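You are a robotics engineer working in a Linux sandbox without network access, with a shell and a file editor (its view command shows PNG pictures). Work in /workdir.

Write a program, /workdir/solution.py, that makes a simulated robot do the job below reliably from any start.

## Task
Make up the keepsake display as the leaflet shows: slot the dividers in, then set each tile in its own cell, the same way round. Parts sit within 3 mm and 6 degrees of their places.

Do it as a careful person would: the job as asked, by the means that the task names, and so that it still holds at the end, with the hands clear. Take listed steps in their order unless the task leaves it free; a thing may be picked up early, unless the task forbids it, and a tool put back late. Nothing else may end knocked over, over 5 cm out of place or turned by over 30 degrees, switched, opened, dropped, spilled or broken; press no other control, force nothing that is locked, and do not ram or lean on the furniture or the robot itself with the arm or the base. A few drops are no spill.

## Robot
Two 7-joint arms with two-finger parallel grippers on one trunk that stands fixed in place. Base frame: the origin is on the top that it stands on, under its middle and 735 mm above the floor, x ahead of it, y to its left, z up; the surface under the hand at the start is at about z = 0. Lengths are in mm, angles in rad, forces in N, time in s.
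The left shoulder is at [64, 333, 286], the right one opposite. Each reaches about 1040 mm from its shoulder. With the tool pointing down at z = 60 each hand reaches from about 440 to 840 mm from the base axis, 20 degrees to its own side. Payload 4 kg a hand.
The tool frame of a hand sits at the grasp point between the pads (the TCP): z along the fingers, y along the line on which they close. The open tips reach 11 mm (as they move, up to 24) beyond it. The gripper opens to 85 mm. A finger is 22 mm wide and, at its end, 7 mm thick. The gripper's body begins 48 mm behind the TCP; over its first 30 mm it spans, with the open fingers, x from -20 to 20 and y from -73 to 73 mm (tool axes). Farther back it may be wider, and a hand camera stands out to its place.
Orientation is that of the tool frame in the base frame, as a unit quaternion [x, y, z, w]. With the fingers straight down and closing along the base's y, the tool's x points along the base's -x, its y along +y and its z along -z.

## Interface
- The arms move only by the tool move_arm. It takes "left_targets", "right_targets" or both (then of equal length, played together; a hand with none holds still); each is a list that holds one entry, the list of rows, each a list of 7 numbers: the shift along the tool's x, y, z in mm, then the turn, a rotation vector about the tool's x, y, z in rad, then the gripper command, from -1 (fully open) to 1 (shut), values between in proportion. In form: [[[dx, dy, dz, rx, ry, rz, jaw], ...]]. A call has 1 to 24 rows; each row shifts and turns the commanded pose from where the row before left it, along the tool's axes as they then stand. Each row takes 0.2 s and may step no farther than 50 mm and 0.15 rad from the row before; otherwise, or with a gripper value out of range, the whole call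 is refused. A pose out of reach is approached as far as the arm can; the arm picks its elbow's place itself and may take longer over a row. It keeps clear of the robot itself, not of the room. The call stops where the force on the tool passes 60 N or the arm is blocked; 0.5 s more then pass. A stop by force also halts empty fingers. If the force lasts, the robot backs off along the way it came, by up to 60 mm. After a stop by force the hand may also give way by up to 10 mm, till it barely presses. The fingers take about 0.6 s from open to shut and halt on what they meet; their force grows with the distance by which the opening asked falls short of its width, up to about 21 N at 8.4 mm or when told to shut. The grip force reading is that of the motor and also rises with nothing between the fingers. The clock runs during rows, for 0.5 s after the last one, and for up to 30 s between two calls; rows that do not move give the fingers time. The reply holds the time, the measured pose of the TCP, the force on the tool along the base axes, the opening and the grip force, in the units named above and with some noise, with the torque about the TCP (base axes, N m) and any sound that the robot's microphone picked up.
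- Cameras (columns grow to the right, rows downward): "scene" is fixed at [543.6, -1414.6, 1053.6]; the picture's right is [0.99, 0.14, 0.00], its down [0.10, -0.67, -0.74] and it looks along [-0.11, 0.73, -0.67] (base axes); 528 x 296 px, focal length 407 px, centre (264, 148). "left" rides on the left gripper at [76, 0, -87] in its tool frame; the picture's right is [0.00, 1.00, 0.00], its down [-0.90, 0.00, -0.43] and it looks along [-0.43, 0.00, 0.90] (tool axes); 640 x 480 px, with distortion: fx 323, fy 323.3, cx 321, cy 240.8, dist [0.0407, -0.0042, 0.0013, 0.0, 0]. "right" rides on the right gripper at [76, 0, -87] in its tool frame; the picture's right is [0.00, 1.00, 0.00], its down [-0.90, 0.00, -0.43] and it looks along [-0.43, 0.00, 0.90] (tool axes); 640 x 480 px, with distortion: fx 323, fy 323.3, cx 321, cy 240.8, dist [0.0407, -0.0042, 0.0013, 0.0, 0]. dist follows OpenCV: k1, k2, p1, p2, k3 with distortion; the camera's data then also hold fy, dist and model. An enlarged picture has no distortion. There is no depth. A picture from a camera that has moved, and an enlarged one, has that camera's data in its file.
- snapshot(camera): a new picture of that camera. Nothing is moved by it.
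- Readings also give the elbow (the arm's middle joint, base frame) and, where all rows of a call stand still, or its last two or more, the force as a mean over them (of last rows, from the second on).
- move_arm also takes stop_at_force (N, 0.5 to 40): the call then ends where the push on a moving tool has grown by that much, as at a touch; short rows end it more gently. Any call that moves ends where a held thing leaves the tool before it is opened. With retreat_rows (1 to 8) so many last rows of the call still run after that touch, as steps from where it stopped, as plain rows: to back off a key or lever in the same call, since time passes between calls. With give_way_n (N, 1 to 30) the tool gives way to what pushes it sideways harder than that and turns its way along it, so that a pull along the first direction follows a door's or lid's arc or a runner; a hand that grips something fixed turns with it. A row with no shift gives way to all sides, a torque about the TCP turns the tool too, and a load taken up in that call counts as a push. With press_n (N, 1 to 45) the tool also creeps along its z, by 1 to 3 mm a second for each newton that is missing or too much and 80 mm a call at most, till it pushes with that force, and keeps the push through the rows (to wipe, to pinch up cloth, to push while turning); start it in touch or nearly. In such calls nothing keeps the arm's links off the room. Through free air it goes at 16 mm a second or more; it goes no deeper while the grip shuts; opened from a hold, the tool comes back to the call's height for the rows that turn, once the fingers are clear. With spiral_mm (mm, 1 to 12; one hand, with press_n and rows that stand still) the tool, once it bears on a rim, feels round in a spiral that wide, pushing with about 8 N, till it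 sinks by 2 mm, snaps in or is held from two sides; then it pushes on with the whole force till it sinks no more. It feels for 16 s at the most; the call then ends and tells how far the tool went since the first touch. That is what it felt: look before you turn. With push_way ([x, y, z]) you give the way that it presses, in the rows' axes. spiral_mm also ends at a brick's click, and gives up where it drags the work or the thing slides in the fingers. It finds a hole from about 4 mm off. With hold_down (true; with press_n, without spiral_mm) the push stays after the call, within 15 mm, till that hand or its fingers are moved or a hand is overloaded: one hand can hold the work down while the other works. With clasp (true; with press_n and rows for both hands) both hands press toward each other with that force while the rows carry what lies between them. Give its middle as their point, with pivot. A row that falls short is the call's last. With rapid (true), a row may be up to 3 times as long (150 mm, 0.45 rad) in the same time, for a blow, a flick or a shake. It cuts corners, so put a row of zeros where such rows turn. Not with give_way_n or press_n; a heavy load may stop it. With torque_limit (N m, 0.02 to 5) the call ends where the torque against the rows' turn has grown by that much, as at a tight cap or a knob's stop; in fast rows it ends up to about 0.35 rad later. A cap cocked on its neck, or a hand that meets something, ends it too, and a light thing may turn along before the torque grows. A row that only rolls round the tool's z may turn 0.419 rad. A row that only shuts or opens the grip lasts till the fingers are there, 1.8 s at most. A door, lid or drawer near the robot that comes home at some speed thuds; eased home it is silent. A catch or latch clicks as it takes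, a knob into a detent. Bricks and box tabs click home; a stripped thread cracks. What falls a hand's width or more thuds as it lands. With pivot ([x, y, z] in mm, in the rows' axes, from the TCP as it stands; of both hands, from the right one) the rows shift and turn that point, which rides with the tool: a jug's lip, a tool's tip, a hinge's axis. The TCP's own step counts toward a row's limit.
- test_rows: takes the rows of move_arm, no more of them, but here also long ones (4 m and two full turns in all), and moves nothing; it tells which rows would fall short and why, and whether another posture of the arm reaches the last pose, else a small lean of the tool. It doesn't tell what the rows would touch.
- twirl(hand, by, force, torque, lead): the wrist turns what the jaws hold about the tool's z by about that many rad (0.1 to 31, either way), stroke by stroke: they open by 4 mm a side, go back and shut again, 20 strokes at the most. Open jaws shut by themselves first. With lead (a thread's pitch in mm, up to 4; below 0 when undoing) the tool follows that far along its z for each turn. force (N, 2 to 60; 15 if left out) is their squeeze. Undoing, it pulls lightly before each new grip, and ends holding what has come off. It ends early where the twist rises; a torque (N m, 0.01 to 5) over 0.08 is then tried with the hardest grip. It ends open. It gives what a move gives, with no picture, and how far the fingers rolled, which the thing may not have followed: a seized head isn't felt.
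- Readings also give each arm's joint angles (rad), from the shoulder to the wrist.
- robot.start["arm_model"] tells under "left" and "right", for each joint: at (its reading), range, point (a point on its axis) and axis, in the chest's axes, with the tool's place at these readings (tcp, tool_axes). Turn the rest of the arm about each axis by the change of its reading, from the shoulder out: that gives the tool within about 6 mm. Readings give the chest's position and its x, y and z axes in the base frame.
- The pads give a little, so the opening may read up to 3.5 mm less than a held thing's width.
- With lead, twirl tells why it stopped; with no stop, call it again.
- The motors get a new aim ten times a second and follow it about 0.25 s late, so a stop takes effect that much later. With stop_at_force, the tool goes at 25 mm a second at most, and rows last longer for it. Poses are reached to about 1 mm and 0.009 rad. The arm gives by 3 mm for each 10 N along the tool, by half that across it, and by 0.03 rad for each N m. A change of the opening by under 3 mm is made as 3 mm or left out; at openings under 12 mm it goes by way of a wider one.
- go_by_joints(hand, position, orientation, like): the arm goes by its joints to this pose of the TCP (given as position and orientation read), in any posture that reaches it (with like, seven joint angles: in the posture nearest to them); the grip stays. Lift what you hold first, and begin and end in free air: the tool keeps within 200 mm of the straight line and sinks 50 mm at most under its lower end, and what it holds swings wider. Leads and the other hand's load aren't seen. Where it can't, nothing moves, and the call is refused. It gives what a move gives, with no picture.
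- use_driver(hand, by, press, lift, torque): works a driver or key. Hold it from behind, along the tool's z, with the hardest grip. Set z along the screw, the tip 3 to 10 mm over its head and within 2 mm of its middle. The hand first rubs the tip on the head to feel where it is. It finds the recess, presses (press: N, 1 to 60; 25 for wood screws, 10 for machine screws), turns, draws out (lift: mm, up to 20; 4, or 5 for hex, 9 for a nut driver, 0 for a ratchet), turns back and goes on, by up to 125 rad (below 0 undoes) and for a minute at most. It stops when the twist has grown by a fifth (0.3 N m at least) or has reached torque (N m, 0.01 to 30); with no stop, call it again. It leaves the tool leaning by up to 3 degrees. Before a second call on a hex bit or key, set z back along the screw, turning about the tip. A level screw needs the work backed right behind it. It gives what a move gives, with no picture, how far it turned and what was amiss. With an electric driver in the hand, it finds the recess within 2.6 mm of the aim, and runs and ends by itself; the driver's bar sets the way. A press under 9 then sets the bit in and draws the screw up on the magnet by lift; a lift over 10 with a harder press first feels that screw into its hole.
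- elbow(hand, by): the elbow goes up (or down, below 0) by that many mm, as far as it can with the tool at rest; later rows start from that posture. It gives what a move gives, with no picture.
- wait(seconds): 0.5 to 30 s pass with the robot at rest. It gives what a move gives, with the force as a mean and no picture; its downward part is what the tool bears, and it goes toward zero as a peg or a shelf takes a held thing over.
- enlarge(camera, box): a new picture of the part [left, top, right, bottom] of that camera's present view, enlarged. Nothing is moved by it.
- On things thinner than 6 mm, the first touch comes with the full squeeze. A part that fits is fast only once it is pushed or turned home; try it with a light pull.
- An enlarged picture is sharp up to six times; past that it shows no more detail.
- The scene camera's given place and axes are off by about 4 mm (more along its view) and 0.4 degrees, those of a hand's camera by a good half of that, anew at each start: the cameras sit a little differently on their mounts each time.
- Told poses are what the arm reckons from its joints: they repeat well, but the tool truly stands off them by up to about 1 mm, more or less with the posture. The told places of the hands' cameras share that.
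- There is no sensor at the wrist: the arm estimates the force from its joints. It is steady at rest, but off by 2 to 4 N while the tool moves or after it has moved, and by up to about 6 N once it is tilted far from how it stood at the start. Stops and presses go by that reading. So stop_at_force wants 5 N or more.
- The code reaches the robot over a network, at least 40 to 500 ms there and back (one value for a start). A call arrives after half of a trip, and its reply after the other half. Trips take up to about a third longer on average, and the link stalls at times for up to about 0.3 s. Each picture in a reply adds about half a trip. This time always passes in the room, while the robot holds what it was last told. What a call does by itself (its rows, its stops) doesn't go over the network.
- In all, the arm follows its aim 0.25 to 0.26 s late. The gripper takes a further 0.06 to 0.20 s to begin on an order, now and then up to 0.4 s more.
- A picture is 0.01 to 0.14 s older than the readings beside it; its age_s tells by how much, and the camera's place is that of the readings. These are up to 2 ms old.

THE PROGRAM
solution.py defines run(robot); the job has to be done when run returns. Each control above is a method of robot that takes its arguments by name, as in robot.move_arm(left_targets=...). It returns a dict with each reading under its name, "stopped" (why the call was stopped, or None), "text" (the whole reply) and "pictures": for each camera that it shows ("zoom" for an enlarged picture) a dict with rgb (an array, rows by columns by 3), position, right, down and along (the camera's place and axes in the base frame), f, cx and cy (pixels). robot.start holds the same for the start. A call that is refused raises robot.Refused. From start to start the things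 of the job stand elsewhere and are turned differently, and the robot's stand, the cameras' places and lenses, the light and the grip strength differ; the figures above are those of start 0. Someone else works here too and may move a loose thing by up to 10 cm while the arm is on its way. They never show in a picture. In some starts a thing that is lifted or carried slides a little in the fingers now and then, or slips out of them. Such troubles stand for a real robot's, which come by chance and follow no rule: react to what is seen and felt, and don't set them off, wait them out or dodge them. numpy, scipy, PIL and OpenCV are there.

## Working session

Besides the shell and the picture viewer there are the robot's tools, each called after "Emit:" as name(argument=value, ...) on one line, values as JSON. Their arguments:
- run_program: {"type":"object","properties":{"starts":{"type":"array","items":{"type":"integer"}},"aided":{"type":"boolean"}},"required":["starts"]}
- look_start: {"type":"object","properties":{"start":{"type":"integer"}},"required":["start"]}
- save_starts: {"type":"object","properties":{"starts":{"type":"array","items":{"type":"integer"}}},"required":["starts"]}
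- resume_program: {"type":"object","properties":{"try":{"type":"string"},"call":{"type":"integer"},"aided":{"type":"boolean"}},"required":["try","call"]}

Start 0 reads:
clock: 0.0
left_position: [374.0, -41.7, 274.4]
left_orientation: [0.0, 1.0, 0.0, 0.0]
left_contact_force: [0.0, 0.0, 0.0]
left_wrist_torque: [0.0, 0.0, 0.0]
left_opening: 85.2
left_grip_force: 0.1
left_joint angles: [0.883, 0.449, 0.024, 1.382, -0.01, 1.311, 2.285]
left_elbow: [180.2, 191.9, 664.9]
right_position: [426.6, -468.1, 335.9]
right_orientation: [0.0, 1.0, -0.001, 0.0]
right_contact_force: [0.0, 0.0, 0.0]
right_wrist_torque: [0.0, 0.0, 0.0]
right_opening: 85.2
right_grip_force: 0.0
right_joint angles: [0.428, 0.274, 1.045, 1.571, -0.237, 1.435, -2.506]
right_elbow: [171.9, -288.0, 689.0]
chest position: [-0.1, -0.1, 285.8]
chest axes: [[1.0, 0.0, 0.0], [0.0, 1.0, 0.0], [0.0, 0.0, 1.0]]
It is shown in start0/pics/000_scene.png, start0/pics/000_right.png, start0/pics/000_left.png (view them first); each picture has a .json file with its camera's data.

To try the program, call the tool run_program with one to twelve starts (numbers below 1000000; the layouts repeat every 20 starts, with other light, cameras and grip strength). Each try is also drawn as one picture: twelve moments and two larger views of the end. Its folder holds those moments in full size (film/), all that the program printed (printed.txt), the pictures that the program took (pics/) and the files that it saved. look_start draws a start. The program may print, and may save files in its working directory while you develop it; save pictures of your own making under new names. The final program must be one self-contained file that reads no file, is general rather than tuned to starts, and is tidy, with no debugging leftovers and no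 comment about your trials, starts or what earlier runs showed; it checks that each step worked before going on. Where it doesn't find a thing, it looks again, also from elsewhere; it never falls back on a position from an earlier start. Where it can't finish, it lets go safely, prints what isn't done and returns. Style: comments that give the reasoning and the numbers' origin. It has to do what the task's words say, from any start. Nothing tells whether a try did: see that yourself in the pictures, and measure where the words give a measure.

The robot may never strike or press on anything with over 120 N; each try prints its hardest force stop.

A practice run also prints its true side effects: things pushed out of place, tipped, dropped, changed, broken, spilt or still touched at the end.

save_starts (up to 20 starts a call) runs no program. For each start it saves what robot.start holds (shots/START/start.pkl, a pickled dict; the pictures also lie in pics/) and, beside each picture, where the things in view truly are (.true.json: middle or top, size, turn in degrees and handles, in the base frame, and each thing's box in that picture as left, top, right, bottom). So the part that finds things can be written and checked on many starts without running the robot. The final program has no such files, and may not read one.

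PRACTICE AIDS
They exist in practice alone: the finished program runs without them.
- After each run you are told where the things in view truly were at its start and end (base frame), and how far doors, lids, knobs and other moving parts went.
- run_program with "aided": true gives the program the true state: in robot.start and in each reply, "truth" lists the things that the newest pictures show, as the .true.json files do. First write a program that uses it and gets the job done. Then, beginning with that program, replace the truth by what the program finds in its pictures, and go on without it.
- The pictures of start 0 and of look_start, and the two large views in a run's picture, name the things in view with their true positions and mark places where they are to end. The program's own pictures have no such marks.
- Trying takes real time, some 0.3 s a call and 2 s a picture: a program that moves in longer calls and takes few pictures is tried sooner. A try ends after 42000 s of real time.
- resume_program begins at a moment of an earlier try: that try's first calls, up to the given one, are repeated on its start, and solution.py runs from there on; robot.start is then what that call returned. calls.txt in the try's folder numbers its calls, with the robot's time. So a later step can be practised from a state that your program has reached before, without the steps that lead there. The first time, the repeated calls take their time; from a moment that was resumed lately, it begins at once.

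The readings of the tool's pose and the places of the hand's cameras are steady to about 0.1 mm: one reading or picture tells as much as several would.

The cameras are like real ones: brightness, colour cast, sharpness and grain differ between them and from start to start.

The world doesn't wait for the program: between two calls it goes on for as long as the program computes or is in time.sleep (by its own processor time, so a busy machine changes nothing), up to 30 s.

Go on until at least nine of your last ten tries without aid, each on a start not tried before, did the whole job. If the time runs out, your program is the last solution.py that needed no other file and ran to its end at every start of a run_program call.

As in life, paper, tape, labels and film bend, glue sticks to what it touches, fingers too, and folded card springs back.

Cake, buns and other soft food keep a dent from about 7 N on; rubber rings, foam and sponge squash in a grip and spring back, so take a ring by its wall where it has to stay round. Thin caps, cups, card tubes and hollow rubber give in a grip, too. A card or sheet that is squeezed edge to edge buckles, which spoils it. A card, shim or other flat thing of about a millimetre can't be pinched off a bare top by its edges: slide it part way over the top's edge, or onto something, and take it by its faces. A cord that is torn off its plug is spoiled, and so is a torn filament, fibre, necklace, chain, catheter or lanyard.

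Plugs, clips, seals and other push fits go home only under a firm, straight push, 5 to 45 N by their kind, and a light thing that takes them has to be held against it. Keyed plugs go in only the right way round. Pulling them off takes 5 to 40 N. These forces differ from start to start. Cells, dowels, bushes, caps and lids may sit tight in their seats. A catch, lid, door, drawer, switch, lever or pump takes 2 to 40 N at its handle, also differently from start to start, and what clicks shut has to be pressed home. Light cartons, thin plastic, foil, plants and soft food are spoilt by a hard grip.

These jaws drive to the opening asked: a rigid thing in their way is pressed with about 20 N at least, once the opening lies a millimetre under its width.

```bash
cd /workdir; ls -laR . | head -50; cat start0/pics/*.json
```

```text
.:
total 16
drwxr-xr-x  4 agent agent 4096 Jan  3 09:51 .
drwxr-xr-x 22 root  root  4096 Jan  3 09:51 ..
drwxr-xr-x  2 agent agent 4096 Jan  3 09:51 pics
drwxr-xr-x  3 agent agent 4096 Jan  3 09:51 start0

./pics:
total 8
drwxr-xr-x 2 agent agent 4096 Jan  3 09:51 .
drwxr-xr-x 4 agent agent 4096 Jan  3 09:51 ..

./start0:
total 12
drwxr-xr-x 3 agent agent 4096 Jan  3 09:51 .
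drwxr-xr-x 4 agent agent 4096 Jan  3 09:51 ..
drwxr-xr-x 2 agent agent 4096 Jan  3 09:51 pics

./start0/pics:
total 1060
drwxr-xr-x 2 agent agent   4096 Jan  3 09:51 .
drwxr-xr-x 3 agent agent   4096 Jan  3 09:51 ..
-rw-r--r-- 1 agent agent    267 Jan  1  1970 000_left.json
-rw-r--r-- 1 agent agent 438280 Jan  1  1970 000_left.png
-rw-r--r-- 1 agent agent    270 Jan  1  1970 000_right.json
-rw-r--r-- 1 agent agent 394230 Jan  1  1970 000_right.png
-rw-r--r-- 1 agent agent    195 Jan  1  1970 000_scene.json
-rw-r--r-- 1 agent agent 223817 Jan  1  1970 000_scene.png
{"position": [298.7, -41.6, 362.0], "right": [0.0003, 1.0, 0.0007], "down": [0.9027, -0.0006, 0.4304], "along": [0.4304, 0.0005, -0.9027], "f": 323.0, "cx": 321.0, "cy": 240.8, "fy": 323.3, "dist": [0.0407, -0.0042, 0.0013, 0.0, 0], "model": "radial", "age_s": 0.048}{"position": [351.8, -468.6, 422.9], "right": [-0.0007, 1.0, -0.0005], "down": [0.9023, 0.0008, 0.4311], "along": [0.4311, -0.0001, -0.9023], "f": 323.0, "cx": 321.0, "cy": 240.8, "fy": 323.3, "dist": [0.0407, -0.0042, 0.0013, 0.0, 0], "model": "radial", "age_s": 0.041}{"position": [543.6, -1414.6, 1053.6], "right": [0.9895, 0.1443, 0.0], "down": [0.0969, -0.665, -0.7405], "along": [-0.1068, 0.7328, -0.672], "f": 406.6, "cx": 264.0, "cy": 148.0, "age_s": 0.026}
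```

View /workdir/start0/pics/000_scene.png

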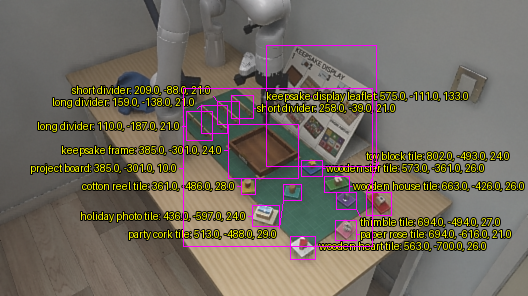

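View /workdir/start0/pics/000_left.png

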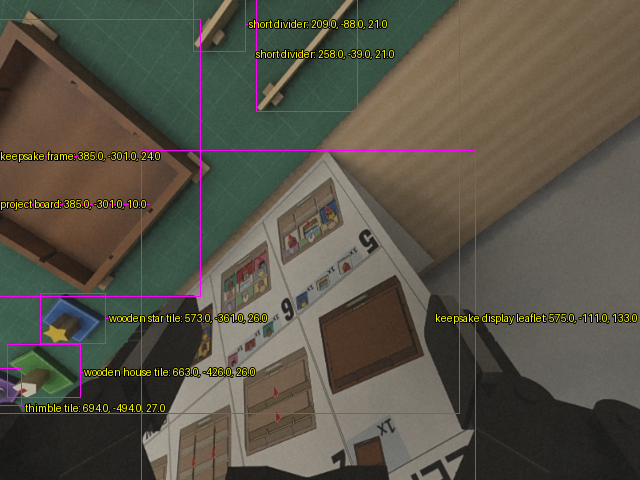

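View /workdir/start0/pics/000_right.png

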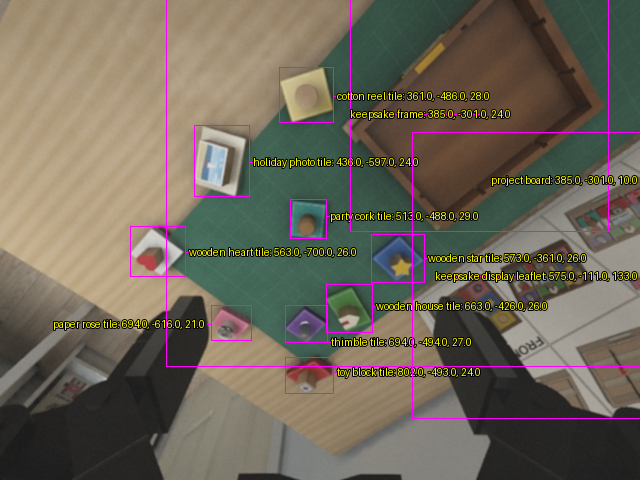

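Emit:
save_starts(starts=[0,1,2,3,4,5,6,7,8,9,10,11,12,13,14,15,16,17,18,19])

```text
shots/0: start.pkl, pics/000_scene.true.json, pics/000_right.true.json, pics/000_left.true.json
shots/1: start.pkl, pics/000_scene.true.json, pics/000_right.true.json, pics/000_left.true.json
shots/2: start.pkl, pics/000_scene.true.json, pics/000_right.true.json, pics/000_left.true.json
shots/3: start.pkl, pics/000_scene.true.json, pics/000_right.true.json, pics/000_left.true.json
shots/4: start.pkl, pics/000_scene.true.json, pics/000_right.true.json, pics/000_left.true.json
shots/5: start.pkl, pics/000_scene.true.json, pics/000_right.true.json, pics/000_left.true.json
shots/6: start.pkl, pics/000_scene.true.json, pics/000_right.true.json, pics/000_left.true.json
shots/7: start.pkl, pics/000_scene.true.json, pics/000_right.true.json, pics/000_left.true.json
shots/8: start.pkl, pics/000_scene.true.json, pics/000_right.true.json, pics/000_left.true.json
shots/9: start.pkl, pics/000_scene.true.json, pics/000_right.true.json, pics/000_left.true.json
shots/10: start.pkl, pics/000_scene.true.json, pics/000_right.true.json, pics/000_left.true.json
shots/11: start.pkl, pics/000_scene.true.json, pics/000_right.true.json, pics/000_left.true.json
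shots/12: start.pkl, pics/000_scene.true.json, pics/000_right.true.json, pics/000_left.true.json
shots/13: start.pkl, pics/000_scene.true.json, pics/000_right.true.json, pics/000_left.true.json
shots/14: start.pkl, pics/000_scene.true.json, pics/000_right.true.json, pics/000_left.true.json
shots/15: start.pkl, pics/000_scene.true.json, pics/000_right.true.json, pics/000_left.true.json
shots/16: start.pkl, pics/000_scene.true.json, pics/000_right.true.json, pics/000_left.true.json
shots/17: start.pkl, pics/000_scene.true.json, pics/000_right.true.json, pics/000_left.true.json
shots/18: start.pkl, pics/000_scene.true.json, pics/000_right.true.json, pics/000_left.true.json
shots/19: start.pkl, pics/000_scene.true.json, pics/000_right.true.json, pics/000_left.true.json
```

```bash
cd /workdir; ls -R shots | head -40; nproc; free -g; python3 -c "import cv2,scipy,numpy,sys;print(cv2.__version__,scipy.__version__,numpy.__version__,sys.version)"; pip list 2>/dev/null
```

```text
shots:
0
1
10
11
12
13
14
15
16
17
18
19
2
3
4
5
6
7
8
9

shots/0:
pics
start.pkl

shots/0/pics:
000_left.json
000_left.png
000_left.true.json
000_right.json
000_right.png
000_right.true.json
000_scene.json
000_scene.png
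000_scene.true.json

shots/1:
pics
start.pkl
2
               total        used        free      shared  buff/cache   available
Mem:               3           0           3           0           0           3
Swap:              0           0           0
4.12.0 1.16.1 2.3.5 3.13.15 (main, Aug  5 2026, 12:25:43) [GCC 15.3.0]
```

```bash
cd /workdir; cat shots/0/pics/000_scene.true.json; echo; python3 -c "
import pickle
d=pickle.load(open('shots/0/start.pkl','rb'))
for k,v in d.items():
    if k=='pictures':
        for c,p in v.items(): print(c,{a:(b if a!='rgb' else b.shape) for a,b in p.items()})
    else: print(k,repr(v))
"
```

```text
{"time_s": 0.0, "things": [{"name": "long divider", "centre": [110.0, -187.0, 21.0], "size": [192.0, 4.0, 24.0], "yaw": -45.0, "tilt": 0, "foot_top_z": [9.0, 33.0], "box": [186, 111, 212, 140]}, {"name": "long divider", "centre": [159.0, -138.0, 21.0], "size": [192.0, 4.0, 24.0], "yaw": -45.0, "tilt": 0, "foot_top_z": [9.0, 33.0], "box": [201, 105, 227, 133]}, {"name": "short divider", "centre": [209.0, -88.0, 21.0], "size": [162.0, 4.0, 24.0], "yaw": -45.0, "tilt": 0, "foot_top_z": [9.0, 33.0], "box": [217, 101, 239, 124]}, {"name": "short divider", "centre": [258.0, -39.0, 21.0], "size": [162.0, 4.0, 24.0], "yaw": -45.0, "tilt": 0, "foot_top_z": [9.0, 33.0], "box": [231, 95, 253, 118]}, {"name": "cotton reel tile", "centre": [361.0, -486.0, 28.0], "size": [50.0, 44.0, 38.0], "yaw": 106.0, "tilt": 0, "foot_top_z": [9.0, 47.0], "box": [241, 178, 255, 194]}, {"name": "wooden house tile", "centre": [663.0, -426.0, 26.0], "size": [72.0, 44.0, 34.0], "yaw": 29.0, "tilt": 0, "foot_top_z": [9.0, 43.0], "box": [324, 176, 349, 192]}, {"name": "thimble tile", "centre": [694.0, -494.0, 27.0], "size": [50.0, 44.0, 36.0], "yaw": -40.0, "tilt": 0, "foot_top_z":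 [9.0, 45.0], "box": [336, 192, 356, 209]}, {"name": "wooden star tile", "centre": [573.0, -361.0, 26.0], "size": [50.0, 54.0, 34.0], "yaw": -45.0, "tilt": 0, "foot_top_z": [9.0, 43.0], "box": [301, 160, 322, 176]}, {"name": "holiday photo tile", "centre": [436.0, -597.0, 24.0], "size": [72.0, 54.0, 34.0], "yaw": -16.0, "tilt": 10, "foot_top_z": [0.0, 48.0], "box": [252, 205, 279, 226]}, {"name": "wooden heart tile", "centre": [563.0, -700.0, 26.0], "size": [50.0, 54.0, 34.0], "yaw": -135.0, "tilt": 0, "foot_top_z": [9.0, 43.0], "box": [290, 236, 315, 259]}, {"name": "paper rose tile", "centre": [694.0, -616.0, 21.0], "size": [50.0, 44.0, 33.0], "yaw": 55.0, "tilt": 12, "foot_top_z": [0.0, 43.0], "box": [335, 220, 356, 240]}, {"name": "toy block tile", "centre": [802.0, -493.0, 24.0], "size": [72.0, 44.0, 34.0], "yaw": -48.0, "tilt": 12, "foot_top_z": [0.0, 48.0], "box": [366, 192, 391, 215]}, {"name": "party cork tile", "centre": [513.0, -488.0, 29.0], "size": [50.0, 44.0, 39.0], "yaw": -6.0, "tilt": 0, "foot_top_z": [9.0, 48.0], "box": [283, 184, 301, 200]}, {"name": "keepsake display leaflet", "centre": [575.0, -111.0, 133.0], "size": [420.0, 193.0, 265.0], "yaw": -45.0, "tilt": 0, "foot_top_z": [0.0, 265.0], "box": [266, 45, 376, 166]}, {"name": "keepsake frame", "centre": [385.0, -301.0, 24.0], "size": [204.0, 176.0, 29.0], "yaw": -45.0, "tilt": 0, "foot_top_z": [9.0, 38.0], "box": [228, 124, 298, 178]}, {"name": "project board", "centre": [385.0, -301.0, 10.0], "size": [840.0, 320.0, 19.0], "yaw": -45.0, "tilt": 0, "foot_top_z": [0.0, 19.0], "box": [183, 88, 372, 246]}]}
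stopped None
text 'clock: 0.0\nleft_position: [374.0, -41.7, 274.4]\nleft_orientation: [0.0, 1.0, 0.0, 0.0]\nleft_contact_force: [0.0, 0.0, 0.0]\nleft_wrist_torque: [0.0, 0.0, 0.0]\nleft_opening: 85.2\nleft_grip_force: 0.1\nleft_joint angles: [0.883, 0.449, 0.024, 1.382, -0.01, 1.311, 2.285]\nleft_elbow: [180.2, 191.9, 664.9]\nright_position: [426.6, -468.1, 335.9]\nright_orientation: [0.0, 1.0, -0.001, 0.0]\nright_contact_force: [0.0, 0.0, 0.0]\nright_wrist_torque: [0.0, 0.0, 0.0]\nright_opening: 85.2\nright_grip_force: 0.0\nright_joint angles: [0.428, 0.274, 1.045, 1.571, -0.237, 1.435, -2.506]\nright_elbow: [171.9, -288.0, 689.0]\nchest position: [-0.1, -0.1, 285.8]\nchest axes: [[1.0, 0.0, 0.0], [0.0, 1.0, 0.0], [0.0, 0.0, 1.0]]'
clock 0.0
left_position [374.0, -41.7, 274.4]
left_orientation [0.0, 1.0, 0.0, 0.0]
left_contact_force [0.0, 0.0, 0.0]
left_wrist_torque [0.0, 0.0, 0.0]
left_opening 85.2
left_grip_force 0.1
left_joint angles [0.883, 0.449, 0.024, 1.382, -0.01, 1.311, 2.285]
left_elbow [180.2, 191.9, 664.9]
right_position [426.6, -468.1, 335.9]
right_orientation [0.0, 1.0, -0.001, 0.0]
right_contact_force [0.0, 0.0, 0.0]
right_wrist_torque [0.0, 0.0, 0.0]
right_opening 85.2
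right_grip_force 0.0
right_joint angles [0.428, 0.274, 1.045, 1.571, -0.237, 1.435, -2.506]
right_elbow [171.9, -288.0, 689.0]
chest position [-0.1, -0.1, 285.8]
chest axes [[1.0, 0.0, 0.0], [0.0, 1.0, 0.0], [0.0, 0.0, 1.0]]
scene {'position': array([  543.6, -1414.6,  1053.6]), 'right': array([0.9895, 0.1443, 0.    ]), 'down': array([ 0.0969, -0.665 , -0.7405]), 'along': array([-0.1068,  0.7328, -0.672 ]), 'f': 406.6, 'cx': 264.0, 'cy': 148.0, 'age_s': 0.026, 'rgb': (296, 528, 3)}
right {'position': array([ 351.8, -468.6,  422.9]), 'right': array([-7.e-04,  1.e+00, -5.e-04]), 'down': array([9.023e-01, 8.000e-04, 4.311e-01]), 'along': array([ 4.311e-01, -1.000e-04, -9.023e-01]), 'f': 323.0, 'cx': 321.0, 'cy': 240.8, 'fy': 323.3, 'dist': array([ 0.0407, -0.0042,  0.0013,  0.    ,  0.    ]), 'model': 'radial', 'age_s': 0.041, 'rgb': (480, 640, 3)}
left {'position': array([298.7, -41.6, 362. ]), 'right': array([3.e-04, 1.e+00, 7.e-04]), 'down': array([ 9.027e-01, -6.000e-04,  4.304e-01]), 'along': array([ 4.304e-01,  5.000e-04, -9.027e-01]), 'f': 323.0, 'cx': 321.0, 'cy': 240.8, 'fy': 323.3, 'dist': array([ 0.0407, -0.0042,  0.0013,  0.    ,  0.    ]), 'model': 'radial', 'age_s': 0.048, 'rgb': (480, 640, 3)}
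arm_model {'left': {'at': [0.88244, 0.4489, 0.02461, 1.38248, -0.01047, 1.31057, 2.28411], 'range': [[-3.05433, 3.05433], [-2.19911, 2.19911], [-3.05433, 3.05433], [0.03491, 2.53073], [-3.05433, 3.05433], [-2.04204, 2.04204], [-3.05433, 3.05433]], 'point': [[60.0, 330.0, -128.3], [64.2, 333.4, 0.0], [127.1, 267.0, 189.6], [180.2, 192.3, 379.0], [307.2, 35.8, 325.3], [374.0, -41.7, 298.0], [374.0, -41.7, 130.6]], 'axis': [[0.0, 0.0, -1.0], [0.7723, 0.6353, 0.0], [0.2757, -0.3351, 0.9009], [0.758, 0.6522, 0.0107], [0.6323, -0.7307, -0.2575], [0.7563, 0.6543, 0.0005], [0.0003, 0.0004, -1.0]], 'slides': [False, False, False, False, False, False, False], 'tcp': [374.0, -41.6, -11.5], 'tool_axes': [[-1.0, 0.0002, -0.0003], [0.0002, 1.0, 0.0004], [0.0003, 0.0004, -1.0]]}, 'right': {'at': [0.42708, 0.27367, 1.0458, 1.57062, -0.23789, 1.43396, -2.50612], 'range': [[-3.05433, 3.05433], [-2.19911, 2.19911], [-3.05433, 3.05433], [0.03491, 2.53073], [-3.05433, 3.05433], [-2.04204, 2.04204], [-3.05433, 3.05433]], 'point': [[60.0, -330.0, -128.3], [62.2, -334.9, 0.0], [116.6, -317.1, 202.6], [171.9, -288.5, 403.6], [341.7, -405.8, 374.0], [426.3, -467.9, 359.6], [426.5, -468.0, 192.2]], 'axis': [[0.0, 0.0, 1.0], [-0.4143, 0.9101, 0.0], [-0.246, -0.112, -0.9628], [0.5506, 0.8014, -0.2339], [-0.7978, 0.5876, 0.1353], [0.593, 0.8052, -0.0004], [-0.0008, 0.001, 1.0]], 'slides': [False, False, False, False, False, False, False], 'tcp': [426.6, -468.1, 50.1], 'tool_axes': [[-1.0, -0.0007, -0.0008], [-0.0007, 1.0, -0.001], [0.0008, -0.001, -1.0]]}}
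```

```bash
cd /workdir; mkdir -p v; python3 -c "
import cv2,numpy as np
for k in range(2):
    ims=[cv2.imread(f'shots/{i}/pics/000_scene.png') for i in range(k*10,k*10+10)]
    print([i.shape for i in ims])
    ims=[cv2.resize(i,(528,296)) for i in ims]+[np.zeros((296,528,3),np.uint8)]*2
    cv2.imwrite(f'v/scenes{k}.png',np.vstack([np.hstack(ims[j*3:j*3+3]) for j in range(4)]))
"
```

```text
[(296, 528, 3), (296, 528, 3), (296, 528, 3), (296, 528, 3), (296, 528, 3), (296, 528, 3), (296, 528, 3), (296, 528, 3), (296, 528, 3), (296, 528, 3)]
[(296, 528, 3), (296, 528, 3), (296, 528, 3), (296, 528, 3), (296, 528, 3), (296, 528, 3), (296, 528, 3), (296, 528, 3), (296, 528, 3), (296, 528, 3)]
```

View /workdir/v/scenes0.png

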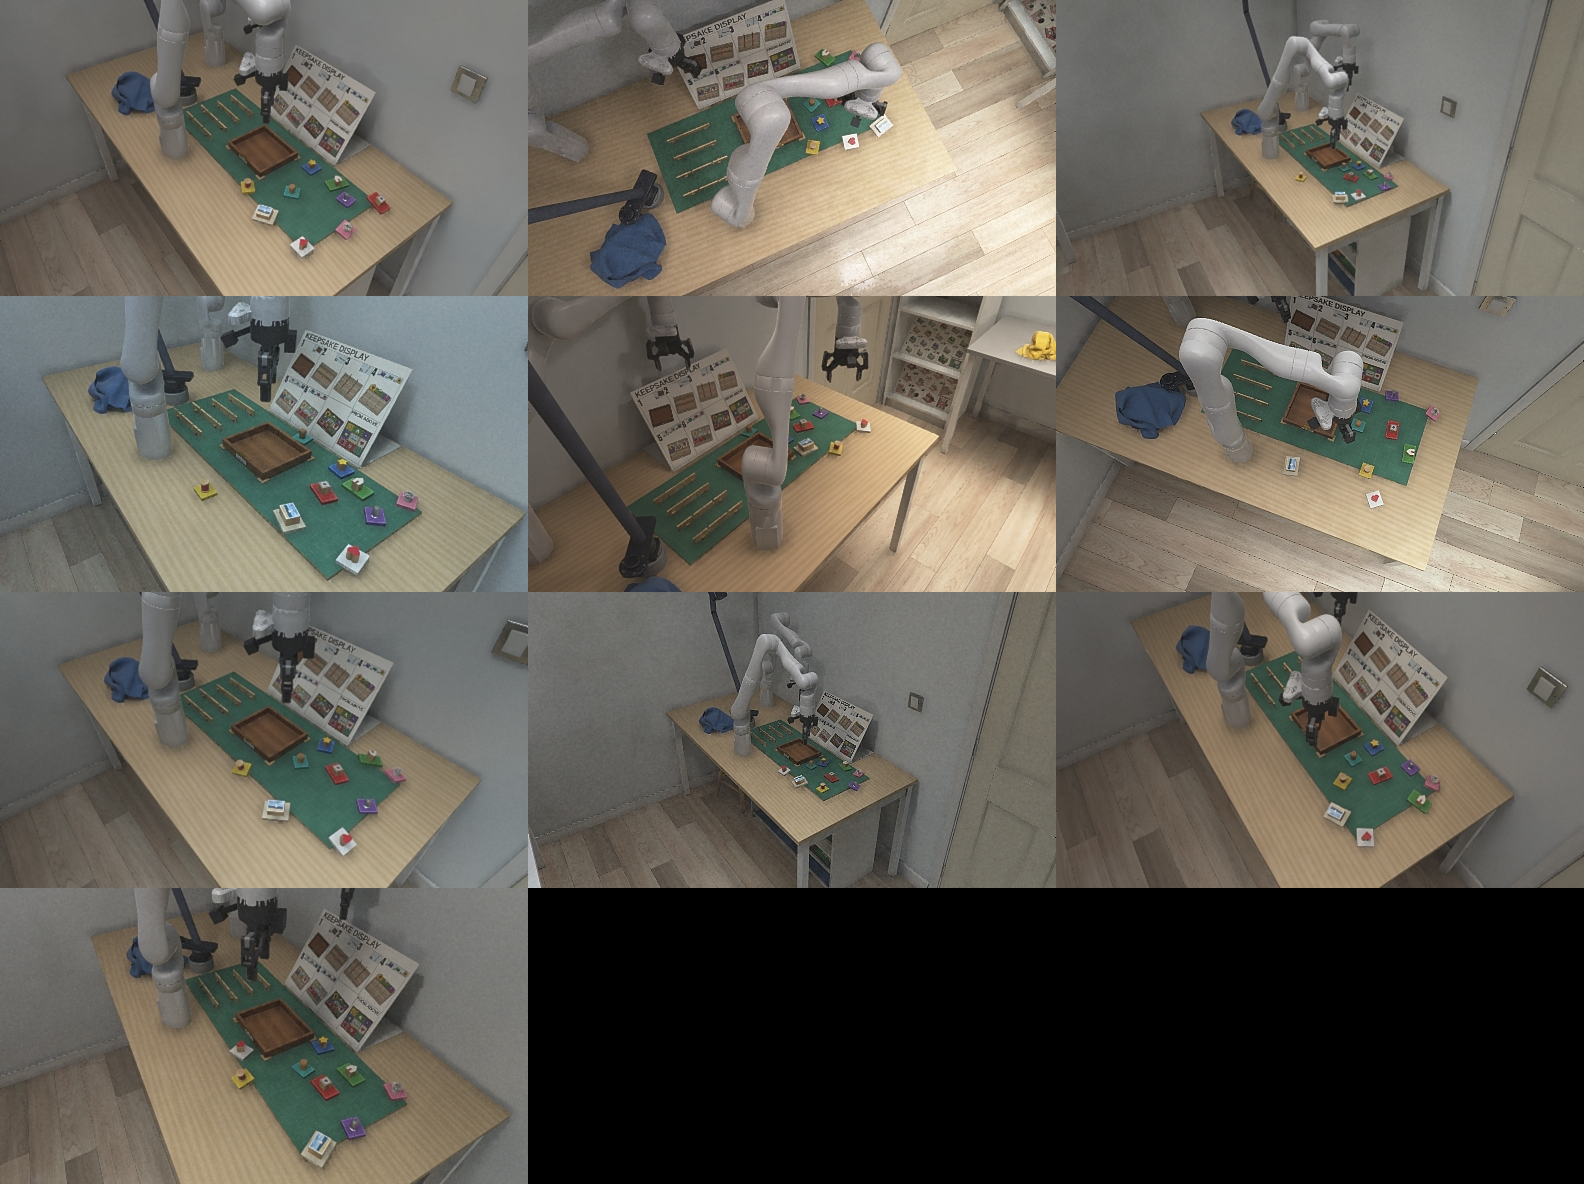

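View /workdir/v/scenes1.png

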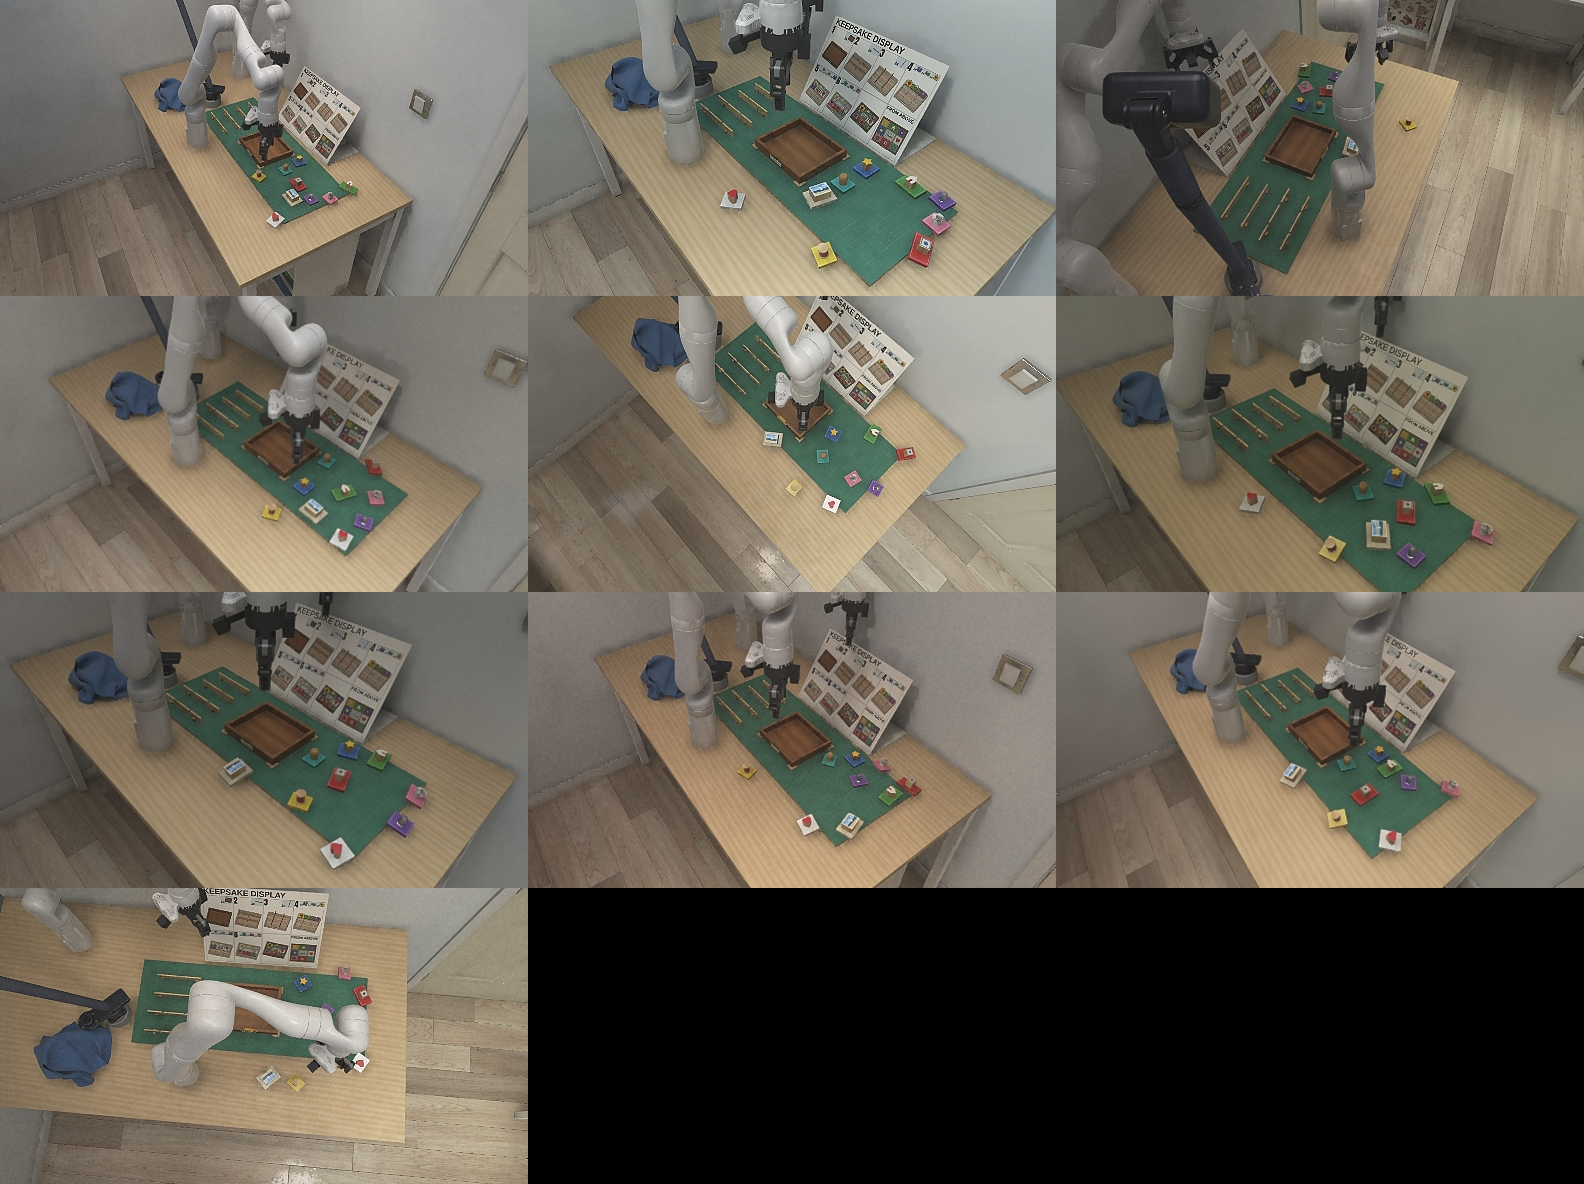

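```bash
cd /workdir; python3 -c "
import json,pickle
for i in range(20):
    T={}
    d=pickle.load(open(f'shots/{i}/start.pkl','rb'))
    print('==',i,d['left_position'],d['right_position'],d['pictures']['scene']['position'],d['chest position'])
    for t in json.load(open(f'shots/{i}/pics/000_scene.true.json'))['things']:
        if i<4 or not 'tile' in t['name']:
          print('  ',t['name'][:14].ljust(14),*[int(x) for x in t['centre']],'|',*[int(x) for x in t['size']],'|',int(t['yaw']),t['tilt'])
"
```

```text
== 0 [374.0, -41.7, 274.4] [426.6, -468.1, 335.9] [  543.6 -1414.6  1053.6] [-0.1, -0.1, 285.8]
   long divider   110 -187 21 | 192 4 24 | -45 0
   long divider   159 -138 21 | 192 4 24 | -45 0
   short divider  209 -88 21 | 162 4 24 | -45 0
   short divider  258 -39 21 | 162 4 24 | -45 0
   cotton reel ti 361 -486 28 | 50 44 38 | 106 0
   wooden house t 663 -426 26 | 72 44 34 | 29 0
   thimble tile   694 -494 27 | 50 44 36 | -40 0
   wooden star ti 573 -361 26 | 50 54 34 | -45 0
   holiday photo  436 -597 24 | 72 54 34 | -16 10
   wooden heart t 563 -700 26 | 50 54 34 | -135 0
   paper rose til 694 -616 21 | 50 44 33 | 55 12
   toy block tile 802 -493 24 | 72 44 34 | -48 12
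   party cork til 513 -488 29 | 50 44 39 | -6 0
   keepsake displ 575 -111 133 | 420 193 265 | -45 0
   keepsake frame 385 -301 24 | 204 176 29 | -45 0
   project board  385 -301 10 | 840 320 19 | -45 0
== 1 [373.3, -47.9, 346.6] [477.4, -581.8, 266.3] [  14.8 -534.8 1455. ] [-0.0, -0.1, 285.8]
   long divider   110 -187 21 | 192 4 24 | -45 0
   long divider   159 -138 21 | 192 4 24 | -45 0
   short divider  209 -88 21 | 162 4 24 | -45 0
   short divider  258 -39 21 | 162 4 24 | -45 0
   cotton reel ti 373 -482 28 | 50 44 38 | 11 0
   wooden house t 727 -400 24 | 72 44 34 | 66 11
   thimble tile   658 -593 27 | 50 44 36 | 64 0
   wooden star ti 470 -474 26 | 50 54 34 | -46 0
   holiday photo  539 -691 25 | 72 54 34 | 150 14
   wooden heart t 442 -605 23 | 50 54 34 | -148 13
   paper rose til 771 -516 25 | 50 44 33 | -9 16
   toy block tile 580 -495 26 | 72 44 34 | -45 0
   party cork til 527 -420 29 | 50 44 39 | -25 0
   keepsake displ 575 -111 133 | 420 193 265 | -45 0
   keepsake frame 385 -301 24 | 204 176 29 | -45 0
   project board  385 -301 10 | 840 320 19 | -45 0
== 2 [453.8, -74.2, 359.3] [482.4, -568.4, 266.5] [  807.4 -2231.   1213.1] [0.1, -0.0, 285.7]
   long divider   110 -187 21 | 192 4 24 | -45 0
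   long divider   159 -138 21 | 192 4 24 | -45 0
   short divider  209 -88 21 | 162 4 24 | -45 0
   short divider  258 -39 21 | 162 4 24 | -45 0
   cotton reel ti 291 -528 19 | 50 44 38 | 169 0
   wooden house t 643 -431 26 | 72 44 34 | -45 0
   thimble tile   728 -520 27 | 50 44 36 | -143 0
   wooden star ti 573 -361 26 | 50 54 34 | -45 0
   holiday photo  529 -668 26 | 72 54 34 | 16 0
   wooden heart t 611 -627 26 | 50 54 34 | -50 0
   paper rose til 742 -417 24 | 50 44 33 | 83 13
   toy block tile 549 -477 26 | 72 44 34 | 164 0
   party cork til 497 -398 29 | 50 44 39 | -39 0
   keepsake displ 597 -119 133 | 420 193 265 | -45 0
   keepsake frame 385 -301 24 | 204 176 29 | -45 0
   project board  385 -301 10 | 840 320 19 | -45 0
== 3 [374.0, -40.7, 347.8] [412.4, -472.5, 304.7] [  501.7 -1195.5   646.7] [-0.1, -0.1, 285.9]
   long divider   110 -187 21 | 192 4 24 | -45 0
   long divider   159 -138 21 | 192 4 24 | -45 0
   short divider  209 -88 21 | 162 4 24 | -45 0
   short divider  258 -39 21 | 162 4 24 | -45 0
   cotton reel ti 254 -490 19 | 50 44 38 | 131 0
   wooden house t 643 -431 26 | 72 44 34 | -45 0
   thimble tile   677 -525 27 | 50 44 36 | -88 0
   wooden star ti 604 -356 26 | 50 54 34 | -140 0
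   holiday photo  478 -566 26 | 72 54 34 | -64 0
   wooden heart t 619 -659 26 | 50 54 34 | 149 0
   paper rose til 763 -459 26 | 50 44 33 | -110 0
   toy block tile 556 -459 26 | 72 44 34 | 117 0
   party cork til 487 -216 29 | 50 44 39 | 144 0
   keepsake frame 385 -301 24 | 204 176 29 | -45 0
   keepsake displ 575 -111 133 | 420 193 265 | -45 0
   project board  385 -301 10 | 840 320 19 | -45 0
== 4 [541.3, -44.3, 310.6] [450.7, -602.5, 294.8] [-698.4 -351.2  977.4] [-0.0, 0.1, 285.9]
   long divider   110 -187 21 | 192 4 24 | -45 0
   long divider   159 -138 21 | 192 4 24 | -45 0
   short divider  209 -88 21 | 162 4 24 | -45 0
   short divider  258 -39 21 | 162 4 24 | -45 0
   keepsake displ 572 -95 133 | 420 193 265 | -45 0
   keepsake frame 385 -301 24 | 204 176 29 | -45 0
   project board  385 -301 10 | 840 320 19 | -45 0
== 5 [373.6, -43.1, 333.8] [373.9, -503.0, 351.8] [ 140.5 -869.4 1462.4] [0.0, -0.0, 285.8]
   long divider   110 -187 21 | 192 4 24 | -45 0
   long divider   159 -138 21 | 192 4 24 | -45 0
   short divider  209 -88 21 | 162 4 24 | -45 0
   short divider  258 -39 21 | 162 4 24 | -45 0
   keepsake displ 575 -111 133 | 420 193 265 | -45 0
   keepsake frame 385 -301 24 | 204 176 29 | -45 0
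   project board  385 -301 10 | 840 320 19 | -45 0
== 6 [458.9, -28.8, 359.5] [438.1, -492.2, 344.9] [  434.4 -1124.5   767.9] [0.2, -0.1, 285.8]
   long divider   110 -187 21 | 192 4 24 | -45 0
   long divider   159 -138 21 | 192 4 24 | -45 0
   short divider  209 -88 21 | 162 4 24 | -45 0
   short divider  258 -39 21 | 162 4 24 | -45 0
   keepsake displ 575 -111 133 | 420 193 265 | -45 0
   keepsake frame 385 -301 24 | 204 176 29 | -45 0
   project board  385 -301 10 | 840 320 19 | -45 0
== 7 [372.3, -54.9, 229.2] [457.9, -539.2, 250.2] [  668.9 -2294.2  1272.3] [0.2, 0.2, 285.8]
   long divider   110 -187 21 | 192 4 24 | -45 0
   long divider   159 -138 21 | 192 4 24 | -45 0
   short divider  209 -88 21 | 162 4 24 | -45 0
   short divider  258 -39 21 | 162 4 24 | -45 0
   keepsake displ 605 -137 133 | 420 193 265 | -45 0
   keepsake frame 385 -301 24 | 204 176 29 | -45 0
   project board  385 -301 10 | 840 320 19 | -45 0
== 8 [375.2, -26.0, 278.4] [414.5, -564.1, 328.7] [  568.4 -1220.4  1180.1] [-0.0, 0.0, 286.0]
   long divider   110 -187 21 | 192 4 24 | -45 0
   long divider   159 -138 21 | 192 4 24 | -45 0
   short divider  209 -88 21 | 162 4 24 | -45 0
   short divider  258 -39 21 | 162 4 24 | -45 0
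   keepsake displ 575 -111 133 | 420 193 265 | -45 0
   keepsake frame 385 -301 24 | 204 176 29 | -45 0
   project board  385 -301 10 | 840 320 19 | -45 0
== 9 [539.3, -66.5, 325.6] [396.3, -485.5, 358.8] [  580.7 -1079.9   731.8] [-0.2, 0.0, 285.8]
   long divider   110 -187 21 | 192 4 24 | -45 0
   long divider   159 -138 21 | 192 4 24 | -45 0
   short divider  209 -88 21 | 162 4 24 | -45 0
   short divider  258 -39 21 | 162 4 24 | -45 0
   keepsake displ 575 -111 133 | 420 193 265 | -45 0
   keepsake frame 385 -301 24 | 204 176 29 | -45 0
   project board  385 -301 10 | 840 320 19 | -45 0
== 10 [371.9, -52.8, 253.5] [470.2, -587.0, 254.5] [  767.1 -1712.9  1243.7] [-0.1, -0.2, 285.8]
   long divider   110 -187 21 | 192 4 24 | -45 0
   long divider   159 -138 21 | 192 4 24 | -45 0
   short divider  209 -88 21 | 162 4 24 | -45 0
   short divider  258 -39 21 | 162 4 24 | -45 0
   keepsake displ 591 -118 133 | 420 193 265 | -44 0
   keepsake frame 385 -301 24 | 204 176 29 | -45 0
   project board  385 -301 10 | 840 320 19 | -45 0
== 11 [372.3, -53.2, 249.2] [363.7, -505.7, 343.9] [  455.6 -1189.9   790.3] [-0.2, -0.1, 285.8]
   long divider   110 -187 21 | 192 4 24 | -45 0
   long divider   159 -138 21 | 192 4 24 | -45 0
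   short divider  209 -88 21 | 162 4 24 | -45 0
   short divider  258 -39 21 | 162 4 24 | -45 0
   keepsake displ 575 -111 133 | 420 193 265 | -45 0
   keepsake frame 385 -301 24 | 204 176 29 | -45 0
   project board  385 -301 10 | 840 320 19 | -45 0
== 12 [542.5, -33.8, 318.8] [411.3, -534.5, 295.9] [-426.9  -63.7 1138.5] [-0.2, 0.1, 285.8]
   long divider   110 -187 21 | 192 4 24 | -45 0
   long divider   159 -138 21 | 192 4 24 | -45 0
   short divider  209 -88 21 | 162 4 24 | -45 0
   short divider  258 -39 21 | 162 4 24 | -45 0
   keepsake displ 575 -111 133 | 420 193 265 | -45 0
   keepsake frame 385 -301 24 | 204 176 29 | -45 0
   project board  385 -301 10 | 840 320 19 | -45 0
== 13 [373.3, -47.7, 279.9] [416.5, -551.3, 277.4] [  352.4 -1313.2  1046.2] [-0.0, 0.1, 285.8]
   long divider   110 -187 21 | 192 4 24 | -45 0
   long divider   159 -138 21 | 192 4 24 | -45 0
   short divider  209 -88 21 | 162 4 24 | -45 0
   short divider  258 -39 21 | 162 4 24 | -45 0
   keepsake displ 575 -111 133 | 420 193 265 | -45 0
   keepsake frame 385 -301 24 | 204 176 29 | -45 0
   project board  385 -301 10 | 840 320 19 | -45 0
== 14 [459.6, -24.0, 359.0] [397.8, -420.0, 283.5] [ 373.7 -743.2 1118.1] [-0.0, -0.1, 285.9]
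   long divider   110 -187 21 | 192 4 24 | -45 0
   long divider   159 -138 21 | 192 4 24 | -45 0
   short divider  209 -88 21 | 162 4 24 | -45 0
   short divider  258 -39 21 | 162 4 24 | -45 0
   keepsake frame 385 -301 24 | 204 176 29 | -45 0
   project board  385 -301 10 | 840 320 19 | -45 0
   keepsake displ 575 -111 133 | 420 193 265 | -45 0
== 15 [543.1, -6.2, 298.8] [432.3, -454.6, 280.6] [  430.8 -1144.4   776.1] [-0.1, -0.0, 285.8]
   long divider   110 -187 21 | 192 4 24 | -45 0
   long divider   159 -138 21 | 192 4 24 | -45 0
   short divider  209 -88 21 | 162 4 24 | -45 0
   short divider  258 -39 21 | 162 4 24 | -45 0
   keepsake displ 575 -111 133 | 420 193 265 | -45 0
   keepsake frame 385 -301 24 | 204 176 29 | -45 0
   project board  385 -301 10 | 840 320 19 | -45 0
== 16 [541.5, -46.3, 299.8] [376.9, -500.9, 334.4] [  387.1 -1167.8   718.4] [-0.0, 0.1, 285.7]
   long divider   110 -187 21 | 192 4 24 | -45 0
   long divider   159 -138 21 | 192 4 24 | -45 0
   short divider  209 -88 21 | 162 4 24 | -45 0
   short divider  258 -39 21 | 162 4 24 | -45 0
   keepsake displ 578 -110 133 | 420 193 265 | -45 0
   keepsake frame 385 -301 24 | 204 176 29 | -45 0
   project board  385 -301 10 | 840 320 19 | -45 0
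== 17 [541.2, -47.7, 307.7] [375.4, -513.4, 353.6] [  543.9 -1348.6  1044.4] [0.1, 0.0, 286.0]
   long divider   110 -187 21 | 192 4 24 | -45 0
   long divider   159 -138 21 | 192 4 24 | -45 0
   short divider  209 -88 21 | 162 4 24 | -45 0
   short divider  258 -39 21 | 162 4 24 | -45 0
   keepsake displ 575 -111 133 | 420 193 265 | -45 0
   keepsake frame 385 -301 24 | 204 176 29 | -45 0
   project board  385 -301 10 | 840 320 19 | -45 0
== 18 [543.3, -13.7, 318.7] [490.3, -529.3, 280.1] [  494.5 -1068.    791.9] [0.1, -0.1, 285.9]
   long divider   110 -187 21 | 192 4 24 | -45 0
   long divider   159 -138 21 | 192 4 24 | -45 0
   short divider  209 -88 21 | 162 4 24 | -45 0
   short divider  258 -39 21 | 162 4 24 | -45 0
   keepsake displ 575 -111 133 | 420 193 265 | -45 0
   keepsake frame 385 -301 24 | 204 176 29 | -45 0
   project board  385 -301 10 | 840 320 19 | -45 0
== 19 [369.4, -71.0, 352.5] [435.3, -613.7, 263.1] [ 153.1 -646.  1444.3] [0.1, -0.1, 285.8]
   long divider   110 -187 21 | 192 4 24 | -45 0
   long divider   159 -138 21 | 192 4 24 | -45 0
   short divider  209 -88 21 | 162 4 24 | -45 0
   short divider  258 -39 21 | 162 4 24 | -45 0
   keepsake displ 592 -118 133 | 420 193 265 | -44 0
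   keepsake frame 385 -301 24 | 204 176 29 | -45 0
   project board  385 -301 10 | 840 320 19 | -45 0
```

```bash
cd /workdir; cat > base.py <<'EOF'
import numpy as np, cv2, pickle, json, time
from scipy.spatial.transform import Rotation as Rot

def down(yaw, lean=0.0):
    """tool z down; yaw 0: tool x = -base x. lean about tool y"""
    R = Rot.from_euler('z', yaw).as_matrix() @ np.diag([-1., 1., -1.])
    return R @ Rot.from_rotvec([0, lean, 0]).as_matrix()

class Arm:
    def __init__(s, robot, side):
        s.r, s.side, s.jaw = robot, side, -1.0
        s.take(robot.start)
    def take(s, rep):
        s.p = np.array(rep[s.side + '_position'], float)
        s.R = Rot.from_quat(rep[s.side + '_orientation']).as_matrix()
        s.rep = rep
    def rows(s, p, R, jaw=None, step=45., turn=0.14, p0=None, R0=None):
        p0 = s.p if p0 is None else p0; R0 = s.R if R0 is None else R0
        jaw = s.jaw if jaw is None else jaw
        rv = Rot.from_matrix(R0.T @ R).as_rotvec()
        n = int(max(1, np.ceil(np.linalg.norm(p - p0) / step), np.ceil(np.linalg.norm(rv) / turn)))
        out = []
        for i in range(n):
            Ri = R0 @ Rot.from_rotvec(rv * i / n).as_matrix()
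            out.append([*map(float, Ri.T @ (p - p0) / n), *map(float, rv / n), float(jaw)])
        return out
    def go(s, p, R=None, jaw=None, **kw):
        p = np.array(p, float); R = s.R if R is None else R
        rows = s.rows(p, R, jaw, kw.pop('step', 45.))
        if jaw is not None: s.jaw = jaw
        for i in range(0, len(rows), 24):
            rep = s.r.move_arm(**{s.side + '_targets': [rows[i:i + 24]]}, **kw)
        s.take(rep)
        print(s.side, 'go', p.round(1), '->', s.p, 'err rot %.3f' % np.linalg.norm(Rot.from_matrix(s.R.T @ R).as_rotvec()), rep['stopped'], rep[s.side + '_joint angles'])
        return rep
def lookat(campos, target, up=(0,0,1)):
    """tool pose so that hand camera is at campos looking at target with picture's down away from up"""
    a = np.array(target, float) - campos; a /= np.linalg.norm(a)
    r = np.cross(a, up); r /= np.linalg.norm(r)
    d = np.cross(a, r)
    Ct = np.array([[0, 1, 0], [-0.9025, 0, -0.4307], [-0.4307, 0, 0.9025]]).T
    R = np.array([r, d, a]).T @ Ct.T
    R = Rot.from_matrix(R).as_matrix()
    return np.array(campos) - R @ [76, 0, -87], R
EOF
cat base.py > solution.py; cat >> solution.py <<'EOF'
def run(robot):
    rep = robot.enlarge(camera='scene', box=[260, 10, 440, 170])
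    print(rep['text'], rep.keys(), {k: {a: getattr(b,'shape',b) for a, b in v.items()} for k, v in rep['pictures'].items()})
    rep = robot.enlarge(camera='scene', box=[320, 100, 380, 160])
    print(rep['text'])
    R = Arm(robot, 'right'); L = Arm(robot, 'left')
    rep = R.go([400, -330, 200], down(np.radians(45)))
    print(rep['text'], {k: {a: getattr(b,'shape',b) for a, b in v.items()} for k, v in rep['pictures'].items()})
    rep = R.go([400, -290, 120], down(np.radians(45)))
    rep = R.go([400, -290, 120], down(np.radians(45), -0.43))
    rep = R.go([400, -290, 160], down(np.radians(45), -0.7))
    for b in ([160,60,480,300],[120,0,320,150],[320,0,520,150],[120,150,320,300],[320,150,520,300]):
        rep = robot.enlarge(camera='right', box=b)
    print(rep['text'], {k: {a: getattr(b,'shape',b) for a, b in v.items()} for k, v in rep['pictures'].items()})
EOF
```

```text
(no output)
```

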